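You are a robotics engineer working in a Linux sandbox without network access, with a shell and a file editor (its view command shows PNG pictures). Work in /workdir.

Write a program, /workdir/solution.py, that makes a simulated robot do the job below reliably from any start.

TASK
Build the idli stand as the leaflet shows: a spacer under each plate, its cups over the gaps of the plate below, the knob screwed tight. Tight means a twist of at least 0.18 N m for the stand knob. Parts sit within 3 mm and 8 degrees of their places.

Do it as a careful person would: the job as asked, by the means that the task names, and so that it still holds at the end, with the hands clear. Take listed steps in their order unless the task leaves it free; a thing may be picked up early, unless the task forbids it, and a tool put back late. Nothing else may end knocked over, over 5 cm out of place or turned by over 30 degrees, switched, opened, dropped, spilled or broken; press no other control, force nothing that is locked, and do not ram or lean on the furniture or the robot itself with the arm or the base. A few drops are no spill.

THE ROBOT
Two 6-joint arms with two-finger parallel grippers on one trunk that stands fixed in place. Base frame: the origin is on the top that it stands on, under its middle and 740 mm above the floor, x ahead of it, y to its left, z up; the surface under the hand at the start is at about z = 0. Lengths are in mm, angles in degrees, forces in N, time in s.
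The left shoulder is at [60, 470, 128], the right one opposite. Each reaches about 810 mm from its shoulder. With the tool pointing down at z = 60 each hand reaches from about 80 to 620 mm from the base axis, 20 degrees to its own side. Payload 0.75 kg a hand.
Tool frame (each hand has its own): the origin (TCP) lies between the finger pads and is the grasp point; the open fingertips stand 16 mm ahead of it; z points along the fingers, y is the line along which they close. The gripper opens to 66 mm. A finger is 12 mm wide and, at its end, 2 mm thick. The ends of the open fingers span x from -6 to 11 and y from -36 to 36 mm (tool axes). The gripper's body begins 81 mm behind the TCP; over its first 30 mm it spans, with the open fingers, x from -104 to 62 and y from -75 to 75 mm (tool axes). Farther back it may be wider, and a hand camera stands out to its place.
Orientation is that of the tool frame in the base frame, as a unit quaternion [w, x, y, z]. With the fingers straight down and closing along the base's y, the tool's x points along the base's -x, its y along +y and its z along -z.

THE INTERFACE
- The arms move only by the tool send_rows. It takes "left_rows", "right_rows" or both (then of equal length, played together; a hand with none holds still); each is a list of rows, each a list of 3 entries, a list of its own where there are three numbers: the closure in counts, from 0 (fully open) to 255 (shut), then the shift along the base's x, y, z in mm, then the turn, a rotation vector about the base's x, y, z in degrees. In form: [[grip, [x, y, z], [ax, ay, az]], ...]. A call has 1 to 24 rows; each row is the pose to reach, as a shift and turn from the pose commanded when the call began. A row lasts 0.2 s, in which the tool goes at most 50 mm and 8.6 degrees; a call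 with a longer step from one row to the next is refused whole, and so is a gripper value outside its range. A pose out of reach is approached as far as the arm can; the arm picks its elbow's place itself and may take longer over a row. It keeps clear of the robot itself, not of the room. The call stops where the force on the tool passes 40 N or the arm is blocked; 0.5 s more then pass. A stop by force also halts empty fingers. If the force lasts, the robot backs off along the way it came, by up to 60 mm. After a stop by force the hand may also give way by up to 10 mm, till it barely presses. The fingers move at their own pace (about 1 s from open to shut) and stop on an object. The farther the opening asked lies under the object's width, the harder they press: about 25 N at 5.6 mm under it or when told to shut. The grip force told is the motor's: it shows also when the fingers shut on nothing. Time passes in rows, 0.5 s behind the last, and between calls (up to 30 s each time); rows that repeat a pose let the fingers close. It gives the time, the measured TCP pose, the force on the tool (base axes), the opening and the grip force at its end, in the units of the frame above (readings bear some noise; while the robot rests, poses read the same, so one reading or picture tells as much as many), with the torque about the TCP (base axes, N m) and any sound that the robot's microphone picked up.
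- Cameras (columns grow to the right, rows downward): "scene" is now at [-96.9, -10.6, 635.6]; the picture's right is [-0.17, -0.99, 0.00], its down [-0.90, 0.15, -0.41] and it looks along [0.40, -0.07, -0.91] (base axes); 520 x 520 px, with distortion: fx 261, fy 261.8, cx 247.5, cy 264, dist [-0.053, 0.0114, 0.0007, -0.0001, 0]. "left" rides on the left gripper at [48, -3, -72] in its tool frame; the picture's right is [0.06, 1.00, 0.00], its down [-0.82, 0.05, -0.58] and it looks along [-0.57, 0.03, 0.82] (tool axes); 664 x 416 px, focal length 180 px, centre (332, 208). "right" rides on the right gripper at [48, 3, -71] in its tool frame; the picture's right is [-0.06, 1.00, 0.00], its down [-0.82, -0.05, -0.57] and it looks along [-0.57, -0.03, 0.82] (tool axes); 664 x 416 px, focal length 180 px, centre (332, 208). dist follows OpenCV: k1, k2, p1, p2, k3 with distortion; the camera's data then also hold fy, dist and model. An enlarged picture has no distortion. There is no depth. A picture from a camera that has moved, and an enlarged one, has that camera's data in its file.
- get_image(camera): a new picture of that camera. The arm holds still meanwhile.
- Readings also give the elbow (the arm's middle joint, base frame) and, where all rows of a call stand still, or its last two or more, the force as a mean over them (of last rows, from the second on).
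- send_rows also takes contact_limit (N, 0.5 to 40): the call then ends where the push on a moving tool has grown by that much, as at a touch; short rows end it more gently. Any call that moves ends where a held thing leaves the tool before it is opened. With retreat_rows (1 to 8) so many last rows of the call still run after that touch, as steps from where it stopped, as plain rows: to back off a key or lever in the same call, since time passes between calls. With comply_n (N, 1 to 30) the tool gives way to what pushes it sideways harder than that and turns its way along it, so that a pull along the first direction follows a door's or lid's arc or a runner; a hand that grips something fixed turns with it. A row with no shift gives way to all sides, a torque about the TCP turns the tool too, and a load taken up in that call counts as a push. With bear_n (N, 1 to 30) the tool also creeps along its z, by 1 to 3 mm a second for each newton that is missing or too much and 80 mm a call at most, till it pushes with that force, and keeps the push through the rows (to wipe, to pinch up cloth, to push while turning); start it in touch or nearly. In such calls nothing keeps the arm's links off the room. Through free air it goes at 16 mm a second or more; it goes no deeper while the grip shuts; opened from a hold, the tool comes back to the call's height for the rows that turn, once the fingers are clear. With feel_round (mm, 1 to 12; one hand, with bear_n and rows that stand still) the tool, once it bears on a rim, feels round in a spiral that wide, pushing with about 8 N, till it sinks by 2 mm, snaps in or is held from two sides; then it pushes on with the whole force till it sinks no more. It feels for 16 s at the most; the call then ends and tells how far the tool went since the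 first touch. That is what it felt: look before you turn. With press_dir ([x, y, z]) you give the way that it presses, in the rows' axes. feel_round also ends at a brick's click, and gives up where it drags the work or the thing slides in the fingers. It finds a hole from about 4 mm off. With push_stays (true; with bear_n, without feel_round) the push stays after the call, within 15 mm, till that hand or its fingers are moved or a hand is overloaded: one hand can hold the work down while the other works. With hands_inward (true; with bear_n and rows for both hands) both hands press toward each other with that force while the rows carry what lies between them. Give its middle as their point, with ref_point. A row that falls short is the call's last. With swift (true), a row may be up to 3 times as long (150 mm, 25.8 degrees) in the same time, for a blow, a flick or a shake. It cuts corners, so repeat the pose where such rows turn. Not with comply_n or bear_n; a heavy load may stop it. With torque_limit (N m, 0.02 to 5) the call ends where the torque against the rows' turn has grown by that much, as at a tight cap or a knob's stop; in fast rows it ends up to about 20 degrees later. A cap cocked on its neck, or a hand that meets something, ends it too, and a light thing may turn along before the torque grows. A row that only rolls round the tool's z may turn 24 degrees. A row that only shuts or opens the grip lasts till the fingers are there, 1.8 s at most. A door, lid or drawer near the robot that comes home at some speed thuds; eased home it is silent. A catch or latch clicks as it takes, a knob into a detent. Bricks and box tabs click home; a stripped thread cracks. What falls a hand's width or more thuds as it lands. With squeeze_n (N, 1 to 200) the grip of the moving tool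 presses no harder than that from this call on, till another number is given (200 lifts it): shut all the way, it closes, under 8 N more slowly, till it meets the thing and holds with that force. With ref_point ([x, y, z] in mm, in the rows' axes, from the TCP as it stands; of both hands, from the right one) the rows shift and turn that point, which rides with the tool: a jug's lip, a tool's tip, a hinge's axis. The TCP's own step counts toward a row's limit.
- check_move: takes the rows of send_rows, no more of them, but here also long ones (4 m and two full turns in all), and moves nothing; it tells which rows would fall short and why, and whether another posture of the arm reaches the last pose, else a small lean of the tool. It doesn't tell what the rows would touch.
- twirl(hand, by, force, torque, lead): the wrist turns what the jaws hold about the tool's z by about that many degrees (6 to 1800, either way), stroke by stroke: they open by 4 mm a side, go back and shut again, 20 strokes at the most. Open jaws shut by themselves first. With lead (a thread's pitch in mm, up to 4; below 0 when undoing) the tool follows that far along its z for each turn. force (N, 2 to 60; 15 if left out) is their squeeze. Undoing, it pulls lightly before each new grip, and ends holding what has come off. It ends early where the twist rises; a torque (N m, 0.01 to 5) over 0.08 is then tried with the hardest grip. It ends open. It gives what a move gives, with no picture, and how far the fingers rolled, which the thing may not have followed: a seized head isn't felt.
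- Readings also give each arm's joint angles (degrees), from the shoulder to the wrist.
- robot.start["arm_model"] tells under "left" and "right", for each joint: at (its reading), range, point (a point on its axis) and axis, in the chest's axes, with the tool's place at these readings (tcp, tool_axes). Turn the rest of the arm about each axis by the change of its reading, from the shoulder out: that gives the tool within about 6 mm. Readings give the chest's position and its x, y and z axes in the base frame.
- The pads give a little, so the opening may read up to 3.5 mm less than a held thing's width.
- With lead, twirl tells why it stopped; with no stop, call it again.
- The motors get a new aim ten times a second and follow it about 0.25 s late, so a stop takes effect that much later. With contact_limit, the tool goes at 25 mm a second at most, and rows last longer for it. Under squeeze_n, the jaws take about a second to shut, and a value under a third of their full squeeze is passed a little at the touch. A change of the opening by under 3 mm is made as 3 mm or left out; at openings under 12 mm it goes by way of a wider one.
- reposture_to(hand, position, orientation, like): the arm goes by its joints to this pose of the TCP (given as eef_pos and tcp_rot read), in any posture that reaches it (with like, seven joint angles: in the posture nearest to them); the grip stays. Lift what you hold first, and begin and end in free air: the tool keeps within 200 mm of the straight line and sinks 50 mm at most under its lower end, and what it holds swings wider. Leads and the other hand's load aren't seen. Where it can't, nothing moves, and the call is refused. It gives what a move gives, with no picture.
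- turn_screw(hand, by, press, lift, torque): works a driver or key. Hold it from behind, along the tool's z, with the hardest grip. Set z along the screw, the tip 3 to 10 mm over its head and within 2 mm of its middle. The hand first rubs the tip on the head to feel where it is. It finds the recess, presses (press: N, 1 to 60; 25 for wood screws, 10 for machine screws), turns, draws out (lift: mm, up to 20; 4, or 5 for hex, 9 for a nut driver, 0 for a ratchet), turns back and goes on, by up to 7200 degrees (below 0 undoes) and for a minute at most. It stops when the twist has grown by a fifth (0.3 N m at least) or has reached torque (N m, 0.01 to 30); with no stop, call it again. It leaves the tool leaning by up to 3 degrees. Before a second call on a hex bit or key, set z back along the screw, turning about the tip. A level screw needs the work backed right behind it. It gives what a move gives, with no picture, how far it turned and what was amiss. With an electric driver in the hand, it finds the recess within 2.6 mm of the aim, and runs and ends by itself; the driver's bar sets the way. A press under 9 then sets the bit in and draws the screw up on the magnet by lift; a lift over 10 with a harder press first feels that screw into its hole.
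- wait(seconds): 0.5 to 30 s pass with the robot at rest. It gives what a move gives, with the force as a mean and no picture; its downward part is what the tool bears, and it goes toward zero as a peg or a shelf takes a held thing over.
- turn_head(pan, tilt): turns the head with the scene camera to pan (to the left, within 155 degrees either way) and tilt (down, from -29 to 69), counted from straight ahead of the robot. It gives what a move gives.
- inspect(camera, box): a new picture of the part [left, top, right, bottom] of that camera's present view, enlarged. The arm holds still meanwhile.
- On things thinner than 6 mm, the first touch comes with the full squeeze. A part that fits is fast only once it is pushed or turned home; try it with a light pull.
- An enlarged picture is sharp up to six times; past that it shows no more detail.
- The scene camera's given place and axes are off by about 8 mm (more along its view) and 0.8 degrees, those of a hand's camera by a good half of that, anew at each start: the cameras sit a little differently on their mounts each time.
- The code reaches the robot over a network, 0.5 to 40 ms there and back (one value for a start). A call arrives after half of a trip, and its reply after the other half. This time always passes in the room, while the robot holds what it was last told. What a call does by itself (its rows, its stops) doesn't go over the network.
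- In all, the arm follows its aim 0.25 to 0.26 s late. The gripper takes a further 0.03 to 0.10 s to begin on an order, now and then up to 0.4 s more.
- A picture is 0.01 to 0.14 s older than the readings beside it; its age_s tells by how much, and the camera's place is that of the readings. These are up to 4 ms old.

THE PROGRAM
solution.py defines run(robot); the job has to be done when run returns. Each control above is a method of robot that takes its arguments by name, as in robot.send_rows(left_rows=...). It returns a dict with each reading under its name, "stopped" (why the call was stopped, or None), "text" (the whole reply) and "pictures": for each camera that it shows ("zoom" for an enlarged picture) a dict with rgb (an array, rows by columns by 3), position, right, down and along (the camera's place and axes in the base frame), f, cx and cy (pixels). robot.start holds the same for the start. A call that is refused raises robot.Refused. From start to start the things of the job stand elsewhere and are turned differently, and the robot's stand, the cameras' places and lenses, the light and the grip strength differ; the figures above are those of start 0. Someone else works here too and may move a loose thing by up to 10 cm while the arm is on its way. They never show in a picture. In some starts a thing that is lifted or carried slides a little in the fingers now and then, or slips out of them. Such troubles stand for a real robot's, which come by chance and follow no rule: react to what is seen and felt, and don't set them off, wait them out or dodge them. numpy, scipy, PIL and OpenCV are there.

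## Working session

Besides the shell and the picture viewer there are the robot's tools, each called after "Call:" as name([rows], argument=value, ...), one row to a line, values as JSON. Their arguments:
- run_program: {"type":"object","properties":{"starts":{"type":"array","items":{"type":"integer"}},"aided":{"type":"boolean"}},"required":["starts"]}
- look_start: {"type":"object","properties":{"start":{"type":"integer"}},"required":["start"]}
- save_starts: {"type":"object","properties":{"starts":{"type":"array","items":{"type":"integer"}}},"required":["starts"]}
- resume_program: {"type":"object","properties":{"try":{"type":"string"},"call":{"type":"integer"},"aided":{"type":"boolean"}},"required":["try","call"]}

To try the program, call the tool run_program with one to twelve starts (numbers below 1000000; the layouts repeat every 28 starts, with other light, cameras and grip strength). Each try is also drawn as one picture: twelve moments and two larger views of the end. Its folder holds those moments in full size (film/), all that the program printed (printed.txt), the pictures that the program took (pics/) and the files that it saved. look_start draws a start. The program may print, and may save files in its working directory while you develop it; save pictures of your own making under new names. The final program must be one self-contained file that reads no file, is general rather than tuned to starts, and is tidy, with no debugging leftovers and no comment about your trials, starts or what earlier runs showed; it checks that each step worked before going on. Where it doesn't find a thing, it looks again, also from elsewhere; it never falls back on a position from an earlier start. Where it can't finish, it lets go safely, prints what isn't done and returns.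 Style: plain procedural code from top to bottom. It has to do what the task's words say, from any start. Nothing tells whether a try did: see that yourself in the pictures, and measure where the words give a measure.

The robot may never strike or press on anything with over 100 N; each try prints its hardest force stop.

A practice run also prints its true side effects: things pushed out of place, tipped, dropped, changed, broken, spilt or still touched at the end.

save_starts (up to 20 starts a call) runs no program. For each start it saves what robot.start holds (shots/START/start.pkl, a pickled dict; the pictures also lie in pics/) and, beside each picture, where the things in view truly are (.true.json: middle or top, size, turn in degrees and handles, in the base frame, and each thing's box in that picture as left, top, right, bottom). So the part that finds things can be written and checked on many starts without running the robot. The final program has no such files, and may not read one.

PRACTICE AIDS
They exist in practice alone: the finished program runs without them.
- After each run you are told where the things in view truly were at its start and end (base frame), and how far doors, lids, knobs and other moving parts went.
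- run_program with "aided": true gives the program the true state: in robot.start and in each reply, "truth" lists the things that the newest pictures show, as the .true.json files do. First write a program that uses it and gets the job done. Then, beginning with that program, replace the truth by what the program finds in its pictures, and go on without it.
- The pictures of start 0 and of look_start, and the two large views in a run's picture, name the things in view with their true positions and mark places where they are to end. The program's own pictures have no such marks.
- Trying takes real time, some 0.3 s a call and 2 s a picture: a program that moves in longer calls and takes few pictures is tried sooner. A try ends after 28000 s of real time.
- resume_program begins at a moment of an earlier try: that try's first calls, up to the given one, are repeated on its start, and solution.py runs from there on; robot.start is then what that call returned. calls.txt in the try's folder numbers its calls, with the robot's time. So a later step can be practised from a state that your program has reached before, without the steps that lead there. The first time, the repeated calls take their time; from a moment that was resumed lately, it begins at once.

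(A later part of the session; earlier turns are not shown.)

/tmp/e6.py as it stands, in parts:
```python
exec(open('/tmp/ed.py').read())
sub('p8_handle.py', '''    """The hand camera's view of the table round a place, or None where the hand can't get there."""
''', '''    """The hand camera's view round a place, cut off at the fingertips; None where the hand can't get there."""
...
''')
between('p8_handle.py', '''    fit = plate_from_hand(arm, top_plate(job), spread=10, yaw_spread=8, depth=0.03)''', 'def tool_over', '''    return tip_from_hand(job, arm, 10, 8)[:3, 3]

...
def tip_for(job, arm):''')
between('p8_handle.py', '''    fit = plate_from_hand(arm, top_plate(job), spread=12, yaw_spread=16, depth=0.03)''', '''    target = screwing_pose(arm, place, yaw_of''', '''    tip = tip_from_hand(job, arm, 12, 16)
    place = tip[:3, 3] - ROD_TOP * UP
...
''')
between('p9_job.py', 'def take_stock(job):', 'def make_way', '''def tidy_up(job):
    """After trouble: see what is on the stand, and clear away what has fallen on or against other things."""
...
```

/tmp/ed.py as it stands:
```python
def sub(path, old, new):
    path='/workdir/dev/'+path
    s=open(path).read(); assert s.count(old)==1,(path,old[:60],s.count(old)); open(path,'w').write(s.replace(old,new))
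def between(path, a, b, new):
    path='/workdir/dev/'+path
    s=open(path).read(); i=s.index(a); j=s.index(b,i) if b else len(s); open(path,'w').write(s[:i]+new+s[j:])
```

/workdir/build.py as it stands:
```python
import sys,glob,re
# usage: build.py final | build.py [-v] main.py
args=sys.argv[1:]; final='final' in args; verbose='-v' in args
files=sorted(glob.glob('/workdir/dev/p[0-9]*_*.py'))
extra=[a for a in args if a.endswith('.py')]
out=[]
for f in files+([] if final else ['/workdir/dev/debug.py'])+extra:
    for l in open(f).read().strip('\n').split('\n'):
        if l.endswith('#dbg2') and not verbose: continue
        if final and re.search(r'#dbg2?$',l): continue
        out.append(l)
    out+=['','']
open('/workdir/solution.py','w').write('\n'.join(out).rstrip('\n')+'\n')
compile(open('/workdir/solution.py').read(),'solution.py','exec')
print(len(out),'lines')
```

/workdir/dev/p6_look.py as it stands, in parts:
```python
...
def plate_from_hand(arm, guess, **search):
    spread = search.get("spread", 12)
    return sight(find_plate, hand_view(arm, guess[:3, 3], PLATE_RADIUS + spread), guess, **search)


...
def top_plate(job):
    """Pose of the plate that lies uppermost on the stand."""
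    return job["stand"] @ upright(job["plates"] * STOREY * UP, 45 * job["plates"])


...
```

```bash
cd /workdir; python3 - <<'E'
s=open('/tmp/e6.py').read()
i=s.index("between('p8_handle.py', '''    fit = plate_from_hand(arm, top_plate(job), spread=12")
rest=s[i:].replace("between('p8_handle.py'", "between('p9_job.py'",1)
open('/tmp/e7.py','w').write("exec(open('/tmp/ed.py').read())\n"+rest)
E
python3 /tmp/e7.py && sed -n 1,25p dev/p9_job.py; cat dev/x13.py dev/drop.py; grep -h "  rod " runs/0{26,27,30}_*/printed.txt | awk '{print $(NF-2)}' | sort -n | tail -8
```

```text
# ---------------------------------------------------------------- screwing the knob

STROKE = 155.0              # the wrist rolls from so far back to so far ahead
DOWN_FORCES = (15, 20, 10, 24)      # too little lets the stand turn on the table, too much lets the fingers slip
TIGHT, TIGHT_ENOUGH = 0.27, 0.22    # N m beyond what the wrist and the running thread take


def grip_knob(job, arm):
    """Centre the open fingers on the rod and shut them on the knob."""
    tip = tip_from_hand(job, arm, 12, 16)
    place = tip[:3, 3] - ROD_TOP * UP
    print("  axis", (place - job["stand"][:3, 3]).round(1), wrap(yaw_of(tip) - yaw_of(top_plate(job)), 90).round(1), "tcp", (tool_pose(arm)[:3, 3] - place).round(1))  #dbg
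    job["stand"] = upright(place, yaw_of(tip) - 3 * 45)
    target = screwing_pose(arm, place, yaw_of(tool_pose(arm) @ frame(about_y(180))))
    if tool_pose(arm)[2, 3] > target[2, 3] + 10:
        move(arm, at_height(target, tool_pose(arm)[2, 3]), shifted(target, 6 * UP), speed=60)
    settle(arm, target, 0.8, 2.0)
    set_grip(arm, SHUT)
    if abs(arm["width"] - GRIP_WIDTHS["knob"]) > 4:
        raise Trouble("the fingers missed the knob")


def spin_knob(arm, idle_twists):
    """One brisk stroke, which notes the twist of the running thread; True where the knob got snug."""
def HOOK(job):
    rng = np.random.default_rng(int(job["robot"].start["left_eef_pos"][0] * 1000 + job["robot"].start["right_eef_pos"][0] * 10))
    n = int(rng.integers(3))
    last = rng.random() < 0.35
    for kind, where, count in [("spacer", "stand" if rng.random() < 0.7 else "plate", n), ("knob", "stand", 3) if last else ("knob", "stand" if rng.random() < 0.5 else "plate", n)]:
        build_to(job, count, count)
        try:
            goal = rod_tip(job)
            if where == "plate":
                goal = np.r_[loose(job, "plate")[0]["pose"][:2, 3], goal[2]]
            d = rng.uniform(20, 65)
            any(drop(job, thing, goal, d) for thing in loose(job, kind))
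            print("shift", kind, where, "n", count, "d", round(d), "call", job["robot"].count)
            checkpoint(job, f"d{job['robot'].count}")
        except Trouble as t:
            print("Trouble", t); free_hands(job)
    return job
DROP = [None]
def send(arm, commands, **options):
    for first in range(0, len(commands), 24):
        steps = [difference(pose, arm["command"]) for pose in commands[first:first + 24]]
        rows = []
        for step, pose in zip(steps, commands[first:first + 24]):
            if DROP[0] and distance(pose[:3, 3], DROP[0][0]) < DROP[0][1] and pose[2, 3] > 170: arm["grip"] = OPEN; DROP[0] = None
            rows.append([arm["grip"], step[:3].tolist(), step[3:].tolist()])
        reply = arm["robot"].send_rows(**{arm["hand"] + "_rows": rows}, **options)
        arm["command"] = nudged(arm["command"], steps[-1])
        take_readings(arm, reply)
        if reply["stopped"]:
            print("STOPPED", reply["stopped"][:70], tool_pose(arm)[:3, 3].round(), arm["load"] and arm["load"]["kind"])
            return reply["stopped"]
    return None

def drop(job, thing, goal, d):
    plan = plan_transfer(job, thing, goal)
    if not plan: return False
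    arm = plan["arm"]
    forget(job, thing)
    take(job, plan)
    hover = tool_over(arm, goal, end_yaw(plan), 20)
    DROP[0] = (hover[:3, 3], d)
    try: travel(arm, hover, max(205, hover[2, 3]))
    except Trouble: pass
    DROP[0] = None
    set_grip(arm, OPEN); arm["load"] = None
    park(arm)
    return True

def truth_now(job):
    reply = job["robot"].robot.get_image(camera="scene"); job["robot"].count += 1
    return reply.get("truth") or []

def record(job, name, centre, hands=True):
    truth = truth_now(job)
    views = [scene_view(job, centre, 200), scene_view(job, centre, 100)]
    for arm in job["arms"] if hands else []:
        pose = viewpoint(job, arm, centre, 200, 15, 0)
        if pose is not None:
            travel(arm, pose, 260); views.append(hand_view(arm, centre, 200)); views.append(hand_view(arm, centre, 100)); park(arm)
    for v in views: v["rgb"] = v["rgb"].astype(np.uint8)
    pickle.dump(dict(truth=truth, views=views, top=top_plate(job), plates=job["plates"]), open(name + ".rec", "wb"))
    checkpoint(job, name + f"_{job['robot'].count}")
    return truth

def build_to(job, plates, spacers):
    for _ in range(6):
        try:
            take_stock(job)
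            while (job["plates"], job["spacers"]) != (plates, spacers): next_step(job)
            return
        except Trouble as t:
            print("Trouble", t); free_hands(job)
```

```bash
cd /workdir; grep -h "  rod " runs/0{26,27,30}_*/printed.txt | head -3;  grep -h "  rod " runs/0{26,27,30}_*/printed.txt | sed 's/.*\] //' | awk '{print $1}' | sort -n | awk '{a[NR]=$1} END{print NR, a[int(NR/2)], a[int(NR*0.9)], a[int(NR*0.97)], a[NR]}'; python3 build.py dev/drop.py dev/x13.py; python3 -c "import ast;ast.parse(open('solution.py').read())"; python3 -m pyflakes solution.py 2>/dev/null | head
```

```text
0    
2230 lines
```

```bash
cd /workdir; ls runs | tail -30; ls runs/034_start252 2>/dev/null | head; for d in runs/030*; do grep -h "rod " $d/printed.txt | head -3; done | head
```

```text
032_start256
032_start257
032_start258
032_start259
032_start260
032_start261
033_start224
033_start225
033_start226
033_start227
033_start228
033_start229
033_start230
033_start231
033_start233
033_start234
033_start235
033_start236
034_start252
034_start253
034_start254
034_start255
034_start256
034_start257
034_start258
034_start259
034_start260
034_start261
034_start262
034_start263
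c617.job
c620.job
c634.job
c637.job
c651.job
c673.job
c698.job
calls.txt
d166.job
d566.job
```

```bash
cd /workdir; ls runs | head -5; ls runs | wc -l; grep -h "  rod " runs/03[34]_*/printed.txt | head -3;  grep -h "  rod " runs/03[123]_*/printed.txt | sed 's/.*\] //' | awk '{print $1}' | sort -n | awk '{a[NR]=$1} END{print NR, a[int(NR/2)], a[int(NR*0.9)], a[int(NR*0.97)], a[NR]}'; df -h /workdir | tail -1
```

```text
002_start0
003_start0
004_start0
005_start0
006_start0
170
0    
/dev/vda        252G   28G   54G  34% /
```

```bash
cd /workdir; ls runs | cut -d_ -f1 | uniq -c | tr '\n' ';'; ls runs/033_start224 | grep -v pkl | grep -v job; head -c 1500 runs/033_start224/printed.txt; cat brief.sh
```

```text
      1 002;      1 003;      1 004;      1 005;      3 006;      1 007;      1 008;      1 009;      1 010;      1 011;      1 012;      1 013;      1 014;      1 015;      1 016;      1 017;      1 018;      1 019;      6 020;     12 021;      6 022;     12 023;     12 024;      6 025;     12 026;     12 027;      6 028;      8 029;     12 030;     12 031;     10 032;     12 033;     12 034;calls.txt
film
film.png
log.txt
pics
printed.txt
solution.py
shift n 2 d 90 call 194
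Trouble: the stand wasn't found upright
right rescue plate right 8 [368. -85.  33.] 21 0.1 [ 372. -239.   31.] 2.1
straighten 4.4 right 0 70 0.0
The stand is built and its knob is tight.
#!/bin/bash
# brief.sh runs/NNN*: condensed log
for d in "$@"; do echo "=== $d"; grep -E "^(spacer|plate|knob|shift|Trouble|While|STOPPED|OUT|The stand|Not done|Traceback|[A-Za-z]*Error|survey|relay|elsewhere|straighten|right )|examined|askew|  twist|fed|spacer shows|knob gap" $d/log.txt | cut -c1-170; done
```

```bash
cd /workdir; grep -h "  rod " runs/0{26,27,30}_*/log.txt | head -3;  grep -h "  rod " runs/0{26,27,30}_*/log.txt | sed 's/.*\] //' | awk '{print $1}' | sort -n | awk '{a[NR]=$1} END{print NR, a[int(NR/2)], a[int(NR*0.9)], a[int(NR*0.97)], a[NR]}'; grep -h "  above " runs/03*/log.txt | head -2
```

```text
  rod [ 0.42 -0.6   0.96] 0.51 6 0.46
  rod [0.38 0.2  0.53] 0.12 6 0.55
  rod [-0.2   0.23  0.76] 0.5 10 0.62
144 0.17 0.34 0.43 0.66
```

Call:
run_program(starts=[252,253,254,255,256,257,258,259,260,261,262,263])

```text
start 252: the program ran to its end; ended at 744 s after 516 calls; force stops 0; side effects: none; picture: runs/035_start252/film.png
truly, at the start (base frame, mm): idli stand base middle [202.0, -70.0, 79.0], turned -103.0 degrees; spacer middle [364.0, 172.0, 8.0], turned -82.0 degrees; idli plate middle [115.0, 168.0, 13.0], turned 97.0 degrees; spacer middle [300.0, 254.0, 8.0], turned 66.0 degrees; idli plate middle [232.0, -314.0, 13.0], turned -140.0 degrees; spacer middle [254.0, 93.0, 8.0], turned -25.0 degrees; idli plate middle [511.0, -255.0, 13.0], turned -75.0 degrees; stand knob middle [356.0, 13.0, 17.0], turned -24.0 degrees; leaflet middle [564.0, 126.0, 133.0], turned -90.0 degrees
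truly, at the end (base frame, mm): idli stand base middle [202.0, -69.0, 79.0], turned -103.0 degrees; spacer middle [202.0, -69.0, 86.0], turned -121.0 degrees; idli plate middle [201.0, -70.0, 99.0], turned 78.0 degrees; spacer middle [201.0, -69.0, 120.0], turned 55.0 degrees; idli plate middle [202.0, -69.0, 65.0], turned -148.0 degrees; spacer middle [201.0, -69.0, 52.0], turned -66.0 degrees; idli plate middle [201.0, -69.0, 133.0], turned -56.0 degrees; stand knob middle [202.0, -69.0, 162.0], turned 19.0 degrees; leaflet middle [564.0, 126.0, 133.0], turned -90.0 degrees
shift spacer stand n 2 d 44 call 161
right rescue spacer left 30 [192.  -6.  97.] 0 1.4 [269.  82.  23.] 1.1
shift knob stand n 3 d 38 call 320
right rescue knob right 0 [229. -18. 135.] 0 0.0 [ 353. -159.   29.] 1.6
The stand is built and its knob is tight.

start 253: the program ran to its end; ended at 665 s after 495 calls; force stops 0; side effects: none; picture: runs/035_start253/film.png
truly, at the start (base frame, mm): idli stand base middle [221.0, 47.0, 79.0], turned -79.0 degrees; spacer middle [286.0, 324.0, 8.0], turned 26.0 degrees; idli plate middle [125.0, 282.0, 13.0], turned -87.0 degrees; spacer middle [297.0, 264.0, 8.0], turned -17.0 degrees; idli plate middle [142.0, -241.0, 13.0], turned 121.0 degrees; spacer middle [248.0, -93.0, 8.0], turned 36.0 degrees; idli plate middle [422.0, -300.0, 13.0], turned 27.0 degrees; stand knob middle [392.0, 104.0, 17.0], turned 46.0 degrees; leaflet middle [569.0, 287.0, 133.0], turned -89.0 degrees
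truly, at the end (base frame, mm): idli stand base middle [273.0, 9.0, 79.0], turned -76.0 degrees; spacer middle [273.0, 9.0, 120.0], turned 2.0 degrees; idli plate middle [274.0, 9.0, 99.0], turned -166.0 degrees; spacer middle [273.0, 9.0, 86.0], turned -44.0 degrees; idli plate middle [273.0, 9.0, 65.0], turned 149.0 degrees; spacer middle [273.0, 9.0, 52.0], turned 36.0 degrees; idli plate middle [274.0, 9.0, 133.0], turned 59.0 degrees; stand knob middle [273.0, 9.0, 162.0], turned -93.0 degrees; leaflet middle [569.0, 287.0, 133.0], turned -89.0 degrees
Trouble something holds the hand off the spacer
shift knob stand n 0 d 65 call 116
right rescue knob left -30 [304.  14.  38.] 0 2.7 [318. 157.  26.] 1.8
The stand is built and its knob is tight.

start 254: the program ran to its end; ended at 3143 s after 1447 calls; force stops 0; side effects: none; picture: runs/035_start254/film.png
truly, at the start (base frame, mm): idli stand base middle [311.0, -41.0, 79.0], turned -94.0 degrees; spacer middle [337.0, 91.0, 8.0], turned 118.0 degrees; idli plate middle [289.0, 244.0, 13.0], turned 22.0 degrees; spacer middle [451.0, 44.0, 8.0], turned -27.0 degrees; idli plate middle [168.0, -260.0, 13.0], turned -103.0 degrees; spacer middle [463.0, -130.0, 8.0], turned -44.0 degrees; idli plate middle [443.0, -359.0, 13.0], turned 119.0 degrees; stand knob middle [435.0, 90.0, 17.0], turned 90.0 degrees; leaflet middle [648.0, 114.0, 133.0], turned -93.0 degrees
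truly, at the end (base frame, mm): idli stand base middle [312.0, -41.0, 79.0], turned -94.0 degrees; spacer middle [311.0, -41.0, 52.0], turned 138.0 degrees; idli plate middle [312.0, -41.0, 99.0], turned -2.0 degrees; spacer middle [312.0, -41.0, 120.0], turned 23.0 degrees; idli plate middle [311.0, -41.0, 65.0], turned -137.0 degrees; idli plate middle [312.0, -41.0, 133.0], turned 133.0 degrees; stand knob middle [318.0, 167.0, 14.0], turned 111.0 degrees
shift spacer plate n 1 d 48 call 113
shift knob stand n 1 d 61 call 162
right rescue knob left 37 [333.  -5.  71.] 0 2.6 [427.  83.  29.] 1.2
right rescue spacer right 37 [489. -24.   9.] 0 5.9 [ 507. -162.   22.] 2.1
right rescue spacer right 15 [ 508. -161.    9.] 0 0.4 [ 230. -200.   23.] 2.0
right rescue knob left 15 [443.  78.  16.] 0 0.5 [310. 160.  30.] 1.4
Not done: 3 of 3 spacers and 3 of 3 plates are on, and the knob is not on.

start 255: the program ran to its end; ended at 581 s after 430 calls; force stops 0; side effects: none; picture: runs/035_start255/film.png
truly, at the start (base frame, mm): idli stand base middle [179.0, -11.0, 79.0], turned -92.0 degrees; spacer middle [342.0, 232.0, 8.0], turned -155.0 degrees; idli plate middle [114.0, 234.0, 13.0], turned 65.0 degrees; spacer middle [369.0, 109.0, 8.0], turned 134.0 degrees; idli plate middle [142.0, -232.0, 13.0], turned 119.0 degrees; spacer middle [211.0, 376.0, 8.0], turned -103.0 degrees; idli plate middle [401.0, -218.0, 13.0], turned -164.0 degrees; stand knob middle [310.0, 27.0, 17.0], turned 164.0 degrees; leaflet middle [506.0, 237.0, 133.0], turned -90.0 degrees
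truly, at the end (base frame, mm): idli stand base middle [194.0, -22.0, 79.0], turned -91.0 degrees; spacer middle [193.0, -23.0, 86.0], turned 142.0 degrees; idli plate middle [193.0, -22.0, 99.0], turned 88.0 degrees; spacer middle [193.0, -22.0, 52.0], turned 54.0 degrees; idli plate middle [194.0, -22.0, 65.0], turned 133.0 degrees; spacer middle [194.0, -22.0, 120.0], turned -53.0 degrees; idli plate middle [193.0, -22.0, 133.0], turned -137.0 degrees; stand knob middle [194.0, -22.0, 162.0], turned -179.0 degrees; leaflet middle [506.0, 237.0, 133.0], turned -90.0 degrees
shift spacer plate n 0 d 52 call 53
shift right -8 35 [ 15. -13.   0.] 1.0
straighten 7.5 right -8 53 0.4
shift knob stand n 3 d 44 call 280
right rescue knob right 0 [265. -11. 142.] 0 0.0 [ 392. -117.   29.] 1.2
The stand is built and its knob is tight.

start 256: the program ran to its end; ended at 1269 s after 992 calls; force stops 0; side effects: none; picture: runs/035_start256/film.png
truly, at the start (base frame, mm): idli stand base middle [166.0, -59.0, 79.0], turned -90.0 degrees; spacer middle [252.0, 312.0, 8.0], turned -165.0 degrees; idli plate middle [88.0, 263.0, 13.0], turned -30.0 degrees; spacer middle [330.0, 113.0, 8.0], turned -6.0 degrees; idli plate middle [54.0, -272.0, 13.0], turned -176.0 degrees; spacer middle [360.0, -40.0, 8.0], turned -121.0 degrees; idli plate middle [442.0, -317.0, 13.0], turned 170.0 degrees; stand knob middle [288.0, 53.0, 17.0], turned -167.0 degrees; leaflet middle [514.0, 159.0, 133.0], turned -90.0 degrees
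truly, at the end (base frame, mm): idli stand base middle [199.0, -76.0, 79.0], turned -86.0 degrees; spacer middle [199.0, -77.0, 120.0], turned 108.0 degrees; idli plate middle [3.0, 245.0, 13.0], turned -31.0 degrees; spacer middle [199.0, -76.0, 86.0], turned 51.0 degrees; idli plate middle [199.0, -76.0, 65.0], turned 138.0 degrees; spacer middle [199.0, -76.0, 52.0], turned -85.0 degrees; idli plate middle [199.0, -77.0, 99.0], turned -180.0 degrees; stand knob middle [428.0, -236.0, 17.0], turned 179.0 degrees; leaflet middle [514.0, 159.0, 133.0], turned -90.0 degrees
shift right -15 36 [ 28. -10.   0.] 1.2
STOPPED stopped in row 5 (right hand): the held thing left the tool; [196. -73. 175.] base
Trouble the right arm was stopped: stopped in row 5 (right hand): th
STOPPED stopped in row 5 (left hand): the held thing left the tool;  [326. 107. 170.] spacer
Trouble the left arm was stopped: stopped in row 5 (left hand): the 
shift spacer stand n 2 d 33 call 306
right rescue spacer right -22 [231. -43. 107.] 0 1.4 [ 357. -158.   20.] 1.7
shift knob stand n 2 d 45 call 383
right rescue knob right -15 [234. -47. 114.] 0 0.8 [ 435. -237.   28.] 2.1
straighten -3.6 right 0 71 0.2
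straighten 4.9 right 0 71 0.2
straighten -3.9 right 0 71 0.2
straighten 5.3 right 0 71 0.2
straighten -4.3 right 0 61 0.2
STOPPED stopped in row 2 (right hand): the held thing left the tool; [ 304. -290.   34.] spacer
Trouble: the right arm was stopped: stopped in row 2 (right 
Trouble: no plate was found within reach
Trouble: no plate was found within reach
Trouble: no plate was found within reach
Trouble: no plate was found within reach
Trouble: no plate was found within reach
Trouble: no plate was found within reach
Trouble: no plate was found within reach
Trouble: no plate was found within reach
Trouble: no plate was found within reach
Trouble: no plate was found within reach
Trouble: no plate was found within reach
Not done: 3 of 3 spacers and 2 of 3 plates are on, and the knob is not on.

start 257: the program ran to its end; ended at 963 s after 738 calls; force stops 0; side effects: none; picture: runs/035_start257/film.png
truly, at the start (base frame, mm): idli stand base middle [264.0, 9.0, 79.0], turned -89.0 degrees; spacer middle [429.0, 193.0, 8.0], turned -126.0 degrees; idli plate middle [152.0, 252.0, 13.0], turned 132.0 degrees; spacer middle [467.0, 129.0, 8.0], turned 162.0 degrees; idli plate middle [179.0, -295.0, 13.0], turned 100.0 degrees; spacer middle [409.0, -6.0, 8.0], turned -125.0 degrees; idli plate middle [437.0, -294.0, 13.0], turned 108.0 degrees; stand knob middle [469.0, 5.0, 17.0], turned 141.0 degrees; leaflet middle [615.0, 205.0, 133.0], turned -89.0 degrees
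truly, at the end (base frame, mm): idli stand base middle [245.0, 111.0, 79.0], turned -87.0 degrees; idli plate middle [245.0, 112.0, 65.0], turned 137.0 degrees; spacer middle [245.0, 112.0, 86.0], turned 145.0 degrees; idli plate middle [244.0, 111.0, 133.0], turned 136.0 degrees; spacer middle [245.0, 112.0, 52.0], turned -157.0 degrees; idli plate middle [245.0, 111.0, 99.0], turned -179.0 degrees; stand knob middle [245.0, 111.0, 162.0], turned 125.0 degrees; leaflet middle [615.0, 205.0, 133.0], turned -89.0 degrees
shift spacer plate n 1 d 45 call 102
STOPPED stopped in row 6 (right hand): the held thing left the tool; [470.  -4. 200.] knob
shift knob plate n 1 d 58 call 155
Trouble: the plate doesn't go onto the rod
Trouble: the plate doesn't go onto the rod
Trouble: the plate doesn't show between the fingers
Trouble: the spacer isn't where it was seen
relay plate right 0 55 53 [370. -60.  12.] 0.9
STOPPED stopped in row 5 (right hand): the held thing left the tool; [ 181. -297.   56.] plate
Trouble: the right arm was stopped: stopped in row 5 (right 
relay plate right 0 55 53 [370. -60.  12.] 0.9
STOPPED stopped in row 5 (left hand): the held thing left the tool;  [469.   4. 171.] knob
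Trouble: the left arm was stopped: stopped in row 5 (left ha
The stand is built and its knob is tight.

start 258: the program ran to its end; ended at 773 s after 536 calls; force stops 0; side effects: none; picture: runs/035_start258/film.png
truly, at the start (base frame, mm): idli stand base middle [220.0, -33.0, 79.0], turned -89.0 degrees; spacer middle [296.0, 155.0, 8.0], turned 173.0 degrees; idli plate middle [138.0, 263.0, 13.0], turned 110.0 degrees; spacer middle [339.0, 233.0, 8.0], turned -142.0 degrees; idli plate middle [137.0, -256.0, 13.0], turned -125.0 degrees; spacer middle [448.0, -98.0, 8.0], turned -142.0 degrees; idli plate middle [395.0, -272.0, 13.0], turned 96.0 degrees; stand knob middle [362.0, 128.0, 17.0], turned -12.0 degrees; leaflet middle [564.0, 208.0, 133.0], turned -90.0 degrees
truly, at the end (base frame, mm): idli stand base middle [216.0, -35.0, 79.0], turned -88.0 degrees; spacer middle [216.0, -35.0, 52.0], turned 118.0 degrees; idli plate middle [216.0, -35.0, 133.0], turned 48.0 degrees; spacer middle [216.0, -35.0, 120.0], turned 131.0 degrees; idli plate middle [216.0, -34.0, 65.0], turned -134.0 degrees; idli plate middle [217.0, -34.0, 99.0], turned 91.0 degrees; stand knob middle [216.0, -35.0, 162.0], turned -2.0 degrees; leaflet middle [564.0, 208.0, 133.0], turned -90.0 degrees
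shift spacer plate n 2 d 45 call 159
right rescue spacer left 0 [190. 238.  21.] 0 0.1 [272. 157.  22.] 1.5
shift knob stand n 3 d 26 call 284
right rescue knob left 22 [249.   2. 139.] 0 1.6 [389.  81.  30.] 1.1
right rescue knob left 0 [388.  78.  16.] 0 0.0 [272. 157.  29.] 1.4
The stand is built and its knob is tight.

start 259: the program ran to its end; ended at 718 s after 520 calls; force stops 0; side effects: none; picture: runs/035_start259/film.png
truly, at the start (base frame, mm): idli stand base middle [369.0, 60.0, 79.0], turned -78.0 degrees; spacer middle [351.0, 284.0, 8.0], turned 156.0 degrees; idli plate middle [120.0, 189.0, 13.0], turned -133.0 degrees; spacer middle [354.0, 417.0, 8.0], turned 108.0 degrees; idli plate middle [226.0, -192.0, 13.0], turned -93.0 degrees; spacer middle [529.0, 50.0, 8.0], turned -2.0 degrees; idli plate middle [488.0, -164.0, 13.0], turned -15.0 degrees; stand knob middle [451.0, 259.0, 17.0], turned -171.0 degrees; leaflet middle [665.0, 265.0, 133.0], turned -89.0 degrees
truly, at the end (base frame, mm): idli stand base middle [368.0, 60.0, 79.0], turned -78.0 degrees; spacer middle [369.0, 60.0, 86.0], turned 147.0 degrees; idli plate middle [369.0, 59.0, 99.0], turned -78.0 degrees; spacer middle [369.0, 59.0, 120.0], turned 60.0 degrees; idli plate middle [369.0, 60.0, 133.0], turned -124.0 degrees; spacer middle [369.0, 60.0, 52.0], turned 16.0 degrees; idli plate middle [369.0, 60.0, 65.0], turned -33.0 degrees; stand knob middle [368.0, 60.0, 162.0], turned 104.0 degrees; leaflet middle [665.0, 265.0, 133.0], turned -89.0 degrees
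shift spacer plate n 1 d 26 call 115
right rescue spacer left 22 [145. 229.  11.] 0 2.1 [190.  41.  23.] 1.7
shift knob plate n 1 d 56 call 196
right rescue knob left 0 [176. 184.  28.] 0 0.1 [272. 197.  29.] 1.9
The stand is built and its knob is tight.

start 260: the program ran to its end; ended at 776 s after 527 calls; force stops 0; side effects: none; picture: runs/035_start260/film.png
truly, at the start (base frame, mm): idli stand base middle [185.0, 0.0, 79.0], turned -90.0 degrees; spacer middle [260.0, 269.0, 8.0], turned -107.0 degrees; idli plate middle [71.0, 222.0, 13.0], turned -170.0 degrees; spacer middle [355.0, 190.0, 8.0], turned -132.0 degrees; idli plate middle [127.0, -267.0, 13.0], turned -17.0 degrees; spacer middle [306.0, -43.0, 8.0], turned -176.0 degrees; idli plate middle [380.0, -223.0, 13.0], turned 46.0 degrees; stand knob middle [294.0, 207.0, 17.0], turned -177.0 degrees; leaflet middle [519.0, 194.0, 133.0], turned -90.0 degrees
truly, at the end (base frame, mm): idli stand base middle [184.0, -6.0, 79.0], turned -91.0 degrees; spacer middle [184.0, -7.0, 120.0], turned -174.0 degrees; idli plate middle [183.0, -7.0, 65.0], turned -138.0 degrees; spacer middle [184.0, -7.0, 86.0], turned 43.0 degrees; idli plate middle [184.0, -7.0, 99.0], turned -3.0 degrees; spacer middle [184.0, -6.0, 52.0], turned -119.0 degrees; idli plate middle [184.0, -6.0, 133.0], turned 41.0 degrees; stand knob middle [184.0, -6.0, 162.0], turned -135.0 degrees; leaflet middle [519.0, 194.0, 133.0], turned -90.0 degrees
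shift spacer stand n 1 d 61 call 112
shift knob stand n 1 d 58 call 163
right rescue knob left -30 [217.  32.  71.] 0 3.0 [279. 161.  26.] 2.0
The stand is built and its knob is tight.

start 261: the program ran to its end; ended at 650 s after 499 calls; force stops 0; side effects: none; picture: runs/035_start261/film.png
truly, at the start (base frame, mm): idli stand base middle [191.0, 16.0, 79.0], turned -88.0 degrees; spacer middle [297.0, 284.0, 8.0], turned -133.0 degrees; idli plate middle [137.0, 271.0, 13.0], turned 32.0 degrees; spacer middle [314.0, 218.0, 8.0], turned 175.0 degrees; idli plate middle [110.0, -182.0, 13.0], turned -94.0 degrees; spacer middle [283.0, -165.0, 8.0], turned -41.0 degrees; idli plate middle [459.0, -228.0, 13.0], turned 78.0 degrees; stand knob middle [387.0, 243.0, 17.0], turned -22.0 degrees; leaflet middle [559.0, 200.0, 133.0], turned -90.0 degrees
truly, at the end (base frame, mm): idli stand base middle [191.0, 5.0, 79.0], turned -91.0 degrees; spacer middle [191.0, 5.0, 120.0], turned -132.0 degrees; idli plate middle [191.0, 5.0, 99.0], turned 88.0 degrees; spacer middle [191.0, 5.0, 86.0], turned 94.0 degrees; idli plate middle [191.0, 5.0, 65.0], turned -136.0 degrees; spacer middle [191.0, 5.0, 52.0], turned 4.0 degrees; idli plate middle [191.0, 5.0, 133.0], turned 133.0 degrees; stand knob middle [191.0, 5.0, 162.0], turned -129.0 degrees; leaflet middle [559.0, 200.0, 133.0], turned -90.0 degrees
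shift spacer plate n 2 d 47 call 150
shift knob plate n 2 d 38 call 185
STOPPED stopped in row 7 (right hand): the held thing left the tool; [ 451. -221.  210.] plate
Trouble: the right arm was stopped: stopped in row 7 (right 
STOPPED stopped in row 5 (right hand): the held thing left the tool; [ 454. -226.   54.] plate
Trouble: the right arm was stopped: stopped in row 5 (right 
The stand is built and its knob is tight.

start 262: the program ran to its end; ended at 640 s after 463 calls; force stops 0; side effects: none; picture: runs/035_start262/film.png
truly, at the start (base frame, mm): idli stand base middle [188.0, -42.0, 79.0], turned -88.0 degrees; spacer middle [283.0, 122.0, 8.0], turned -93.0 degrees; idli plate middle [156.0, 269.0, 13.0], turned 33.0 degrees; spacer middle [409.0, 129.0, 8.0], turned -77.0 degrees; idli plate middle [238.0, -280.0, 13.0], turned -105.0 degrees; spacer middle [359.0, 162.0, 8.0], turned 1.0 degrees; idli plate middle [512.0, -206.0, 13.0], turned 153.0 degrees; stand knob middle [224.0, 100.0, 17.0], turned 57.0 degrees; leaflet middle [550.0, 175.0, 133.0], turned -89.0 degrees
truly, at the end (base frame, mm): idli stand base middle [188.0, -42.0, 79.0], turned -89.0 degrees; spacer middle [188.0, -42.0, 52.0], turned -116.0 degrees; idli plate middle [188.0, -43.0, 99.0], turned 1.0 degrees; spacer middle [188.0, -43.0, 120.0], turned -158.0 degrees; idli plate middle [188.0, -42.0, 65.0], turned -134.0 degrees; spacer middle [187.0, -43.0, 86.0], turned -69.0 degrees; idli plate middle [188.0, -43.0, 133.0], turned -135.0 degrees; stand knob middle [188.0, -42.0, 162.0], turned -34.0 degrees; leaflet middle [550.0, 175.0, 133.0], turned -89.0 degrees
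shift spacer plate n 0 d 24 call 67
right rescue spacer right -8 [ 242. -227.   12.] 0 0.1 [ 353. -116.   22.] 1.2
shift knob stand n 3 d 57 call 308
right rescue knob left 0 [218.  25. 141.] 0 0.0 [352.  77.  29.] 0.9
The stand is built and its knob is tight.

start 263: the program ran to its end; ended at 899 s after 650 calls; force stops 0; side effects: none; picture: runs/035_start263/film.png
truly, at the start (base frame, mm): idli stand base middle [260.0, 55.0, 79.0], turned -104.0 degrees; spacer middle [410.0, 359.0, 8.0], turned 12.0 degrees; idli plate middle [264.0, 361.0, 13.0], turned 159.0 degrees; spacer middle [456.0, 134.0, 8.0], turned -46.0 degrees; idli plate middle [143.0, -193.0, 13.0], turned -158.0 degrees; spacer middle [436.0, 287.0, 8.0], turned -115.0 degrees; idli plate middle [403.0, -184.0, 13.0], turned 105.0 degrees; stand knob middle [416.0, -13.0, 17.0], turned 59.0 degrees; leaflet middle [601.0, 196.0, 133.0], turned -87.0 degrees
truly, at the end (base frame, mm): idli stand base middle [260.0, 61.0, 79.0], turned -103.0 degrees; spacer middle [259.0, 61.0, 120.0], turned 2.0 degrees; idli plate middle [259.0, 61.0, 99.0], turned 166.0 degrees; spacer middle [260.0, 61.0, 52.0], turned -27.0 degrees; idli plate middle [260.0, 61.0, 133.0], turned -149.0 degrees; spacer middle [260.0, 61.0, 86.0], turned -131.0 degrees; idli plate middle [260.0, 60.0, 65.0], turned 121.0 degrees; stand knob middle [260.0, 61.0, 162.0], turned -131.0 degrees; leaflet middle [601.0, 196.0, 133.0], turned -87.0 degrees
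shift spacer stand n 0 d 55 call 64
right rescue spacer left -15 [333.  74.  39.] 0 1.1 [395. 156.  21.] 1.6
shift knob stand n 0 d 32 call 148
right rescue knob left 37 [278.  97.  36.] 0 3.0 [430. -36.  29.] 1.7
STOPPED stopped in row 5 (left hand): the held thing left the tool;  [273.  47. 147.] spacer
Trouble: the plate isn't where it was seen
STOPPED stopped in row 5 (right hand): the held thing left the tool; [ 347. -118.   50.] knob
Trouble: the right arm was stopped: stopped in row 5 (right 
The stand is built and its knob is tight.
```

```bash
cd /workdir; grep -h "  above " runs/035*/log.txt | sed 's/.*\[//; s/\]//' | awk '{print $3}' | sort -n | awk '{a[NR]=$1} END{print NR, a[1],a[2],a[3],a[4],a[5], a[int(NR*0.1)], a[int(NR/2)], a[NR]}'; grep -n -B12 -A3 "holds the hand" runs/035_start253/log.txt | cut -c1-170; echo; grep -n -A40 "right rescue knob left 15" runs/035_start254/log.txt | cut -c1-170 | head -90
```

```text
162 -35.7 -9.4 -9.2 -8.7 -8.6 -8.2 -6.7 -3.8
27-  calib right [-0.1 -0.4 -0.   0.3  0.4 -0.6  1.6 -2.1 -0.   0.   0.  -0. ] [ 0.12  0.18 -0.02  0.1  -0.03  0.06]
28-     k020_plate (0.69, 12)
29-     k021_plate (0.68, 12)
30-  calib right [-0.2 -0.5  0.3 -0.2  0.2 -0.7 -0.7 -0.6  0.3 -0.4  0.1 -0. ] [ 0.09  0.1   2.    0.15 -0.    0.08]
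31-     k022_plate (0.75, 12)
32-     k023_plate (0.67, 9)
33-  calib right [-0.3 -0.5  0.2 -0.1  0.3 -0.9 -1.1 -0.3  0.2 -0.3  0.1 -0. ] [ 0.51 -0.18 -0.48 -0.13 -0.02 -0.23]
34-     k024_spacer (0.42, None)
35-  saw spacer [1.35 1.07 1.89] 0.53
36-     k025_spacer (0.58, None)
37-  saw spacer [ 0.17 -0.42  0.  ] 0.3
38-  above [ -5.5 -15.4 -35.7  -4.7   2.    0.2]
39:Trouble something holds the hand off the spacer
40-     k026_plate (0.77, 12)
41-     k027_plate (0.76, 12)
42-     k028_plate (0.68, 12)

341:right rescue knob left 15 [443.  78.  16.] 0 0.5 [310. 160.  30.] 1.4
342-  above [-0.4  0.2 -5.3  0.1 -0.3  0.1]
343-survey [('k', [307.0, 155.0])] [[565.0, 322.0], [542.0, -98.0]]
344-CHECKPOINT c404 call 404
345-  rests knob [0.2, 0.34, 0.13]
346-     k159_resting (np.float64(0.34), None)
347-  examined knob 72 [5.4 6.3 0. ] -126
348-CHECKPOINT c407 call 407
349-right knob left 8 -126 72 72 [230. 240.] -23 32.2
350-  rests knob [0.25, 0.29, 0.17]
351-     k160_resting (np.float64(0.29), None)
352-  examined knob 72 [ 0.5 -1.   0. ] 0
353-  rests knob [0.26, 0.32, 0.2]
354-     k161_resting (np.float64(0.32), None)
355-  examined knob 72 [-3.6 -9.2  0. ] 87
356-CHECKPOINT c414 call 414
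357-right knob left 0 -39 72 72 [270. 200.] -2 31.1
358-  rests knob [0.23, 0.42, 0.15]
359-     k162_resting (np.float64(0.42), None)
360-  examined knob 72 [3.3 9.6 0. ] -90
361-CHECKPOINT c417 call 417
362-right knob left 8 -129 72 72 [230. 240.] -23 32.3
363-  rests knob [0.24, 0.28, 0.18]
364-     k163_resting (np.float64(0.28), None)
365-  examined knob 72 [-2.6 -8.8  0. ] 90
366-CHECKPOINT c422 call 422
367-right knob left 0 -39 72 72 [270. 200.] -2 31.1
368-  rests knob [0.23, 0.42, 0.15]
369-     k164_resting (np.float64(0.42), None)
370-  examined knob 72 [3.  8.5 0. ] -87
371-CHECKPOINT c425 call 425
372-right knob left 8 -126 72 72 [230. 240.] -23 32.3
373-  rests knob [0.25, 0.29, 0.17]
374-     k165_resting (np.float64(0.29), None)
375-  examined knob 72 [-3.  -8.3  0. ] 87
376-CHECKPOINT c430 call 430
377-right knob left 0 -39 72 72 [270. 200.] -2 31.1
378-  rests knob [0.23, 0.41, 0.15]
379-     k166_resting (np.float64(0.41), None)
380-  examined knob 72 [3.  8.5 0. ] -90
381-CHECKPOINT c433 call 433
```

```bash
cd /workdir; ./brief.sh runs/035_start256 | grep -v "fed\|spacer shows" | sed -n 20,90p | cut -c1-150
```

```text
right spacer left 0 -66 90 90 [230. 200.] -28 31.8
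  examined spacer 90 [-0.  0. -0.] 0
  examined spacer 90 [-0.  0.  0.] 0
  examined spacer 90 [ 1.3 -0.7 -0. ] 0
right spacer left -30 -28 90 23 [270. 160.] -86 1.7
  examined spacer 90 [-0.5 -0.9  0. ] 0
  examined spacer 90 [0.2 0.4 0. ] 0
  examined spacer 0 [ 3.1  5.2 -0. ] 0
spacer left 15 -56 -96 1.1 t 328.0 call 245
  askew -0.0
plate right 0 41 55 0.2 t 188.5 call 268
  askew 0.1
shift spacer stand n 2 d 33 call 306
survey [('p', [4.0, 244.0]), ('k', [286.0, 46.0])] [[426.0, 363.0], [418.0, -59.0]]
  askew -0.2
survey [('p', [4.0, 244.0]), ('k', [286.0, 46.0])] [[426.0, 363.0], [418.0, -59.0]]
right rescue spacer right -22 [231. -43. 107.] 0 1.4 [ 357. -158.   20.] 1.7
survey [('p', [4.0, 244.0]), ('s', [349.0, -163.0]), ('k', [286.0, 46.0])] [[426.0, 363.0], [418.0, -59.0]]
  askew -3.5
shift knob stand n 2 d 45 call 383
survey [('p', [4.0, 244.0]), ('s', [349.0, -163.0])] [[426.0, 363.0], [418.0, -59.0]]
  askew -3.2
survey [('p', [4.0, 244.0]), ('s', [349.0, -163.0])] [[426.0, 363.0], [418.0, -59.0]]
right rescue knob right -15 [234. -47. 114.] 0 0.8 [ 435. -237.   28.] 2.1
survey [('p', [4.0, 244.0]), ('s', [349.0, -163.0]), ('k', [420.0, -245.0])] [[426.0, 363.0], [418.0, -59.0]]
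  askew -3.6
straighten -3.6 right 0 71 0.2
  askew 4.9
straighten 4.9 right 0 71 0.2
  askew -3.9
straighten -3.9 right 0 71 0.2
  askew 5.3
straighten 5.3 right 0 71 0.2
  askew -4.3
straighten -4.3 right 0 61 0.2
  askew -2.9
  examined spacer 90 [ 4.9  0.5 -0. ] -69
right spacer right 15 111 90 90 [ 270. -280.] 52 33.9
  examined spacer 90 [-1.7 -1.2 -0. ] -3
  examined spacer 90 [ 0. -0. -0.] 0
  examined spacer 90 [ 4.2  0.5 -0. ] 0
right spacer right -30 52 90 23 [ 310. -280.] 67 1.8
  examined spacer 90 [0.3 0.4 0. ] 0
  examined spacer 90 [-0. -0.  0.] 0
STOPPED stopped in row 2 (right hand): the held thing left the tool; the comma [ 304. -290.   34.] spacer
Trouble: the right arm was stopped: stopped in row 2 (right hand): the held thing left the tool; the commanded pose is now the measured one
survey [('p', [4.0, 244.0]), ('s', [306.0, -300.0]), ('k', [420.0, -245.0])] [[426.0, 363.0], [418.0, -59.0]]
  askew -0.0
survey [('p', [4.0, 244.0]), ('s', [306.0, -300.0]), ('k', [420.0, -245.0])] [[426.0, 363.0], [418.0, -59.0]]
  examined spacer 0 [ 0.5 -0.5 -0. ] 0
spacer right 0 35 71 0.1 t 808.7 call 602
  askew 0.0
Trouble: no plate was found within reach
survey [('p', [4.0, 244.0]), ('k', [420.0, -245.0])] [[426.0, 363.0], [418.0, -59.0]]
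  askew -0.0
survey [('p', [4.0, 244.0]), ('k', [420.0, -245.0])] [[426.0, 363.0], [418.0, -59.0]]
Trouble: no plate was found within reach
survey [('p', [4.0, 244.0]), ('k', [420.0, -245.0])] [[426.0, 363.0], [418.0, -59.0]]
  askew 0.0
survey [('p', [4.0, 244.0]), ('k', [420.0, -245.0])] [[426.0, 363.0], [418.0, -59.0]]
Trouble: no plate was found within reach
survey [('p', [4.0, 244.0]), ('k', [420.0, -245.0])] [[426.0, 363.0], [418.0, -59.0]]
  askew 0.0
survey [('p', [4.0, 244.0]), ('k', [420.0, -245.0])] [[426.0, 363.0], [418.0, -59.0]]
Trouble: no plate was found within reach
survey [('p', [4.0, 244.0]), ('k', [420.0, -245.0])] [[426.0, 363.0], [418.0, -59.0]]
  askew -0.0
survey [('p', [4.0, 244.0]), ('k', [420.0, -245.0])] [[426.0, 363.0], [418.0, -59.0]]
Trouble: no plate was found within reach
survey [('p', [4.0, 244.0]), ('k', [420.0, -245.0])] [[426.0, 363.0], [418.0, -59.0]]
  askew 0.0
```

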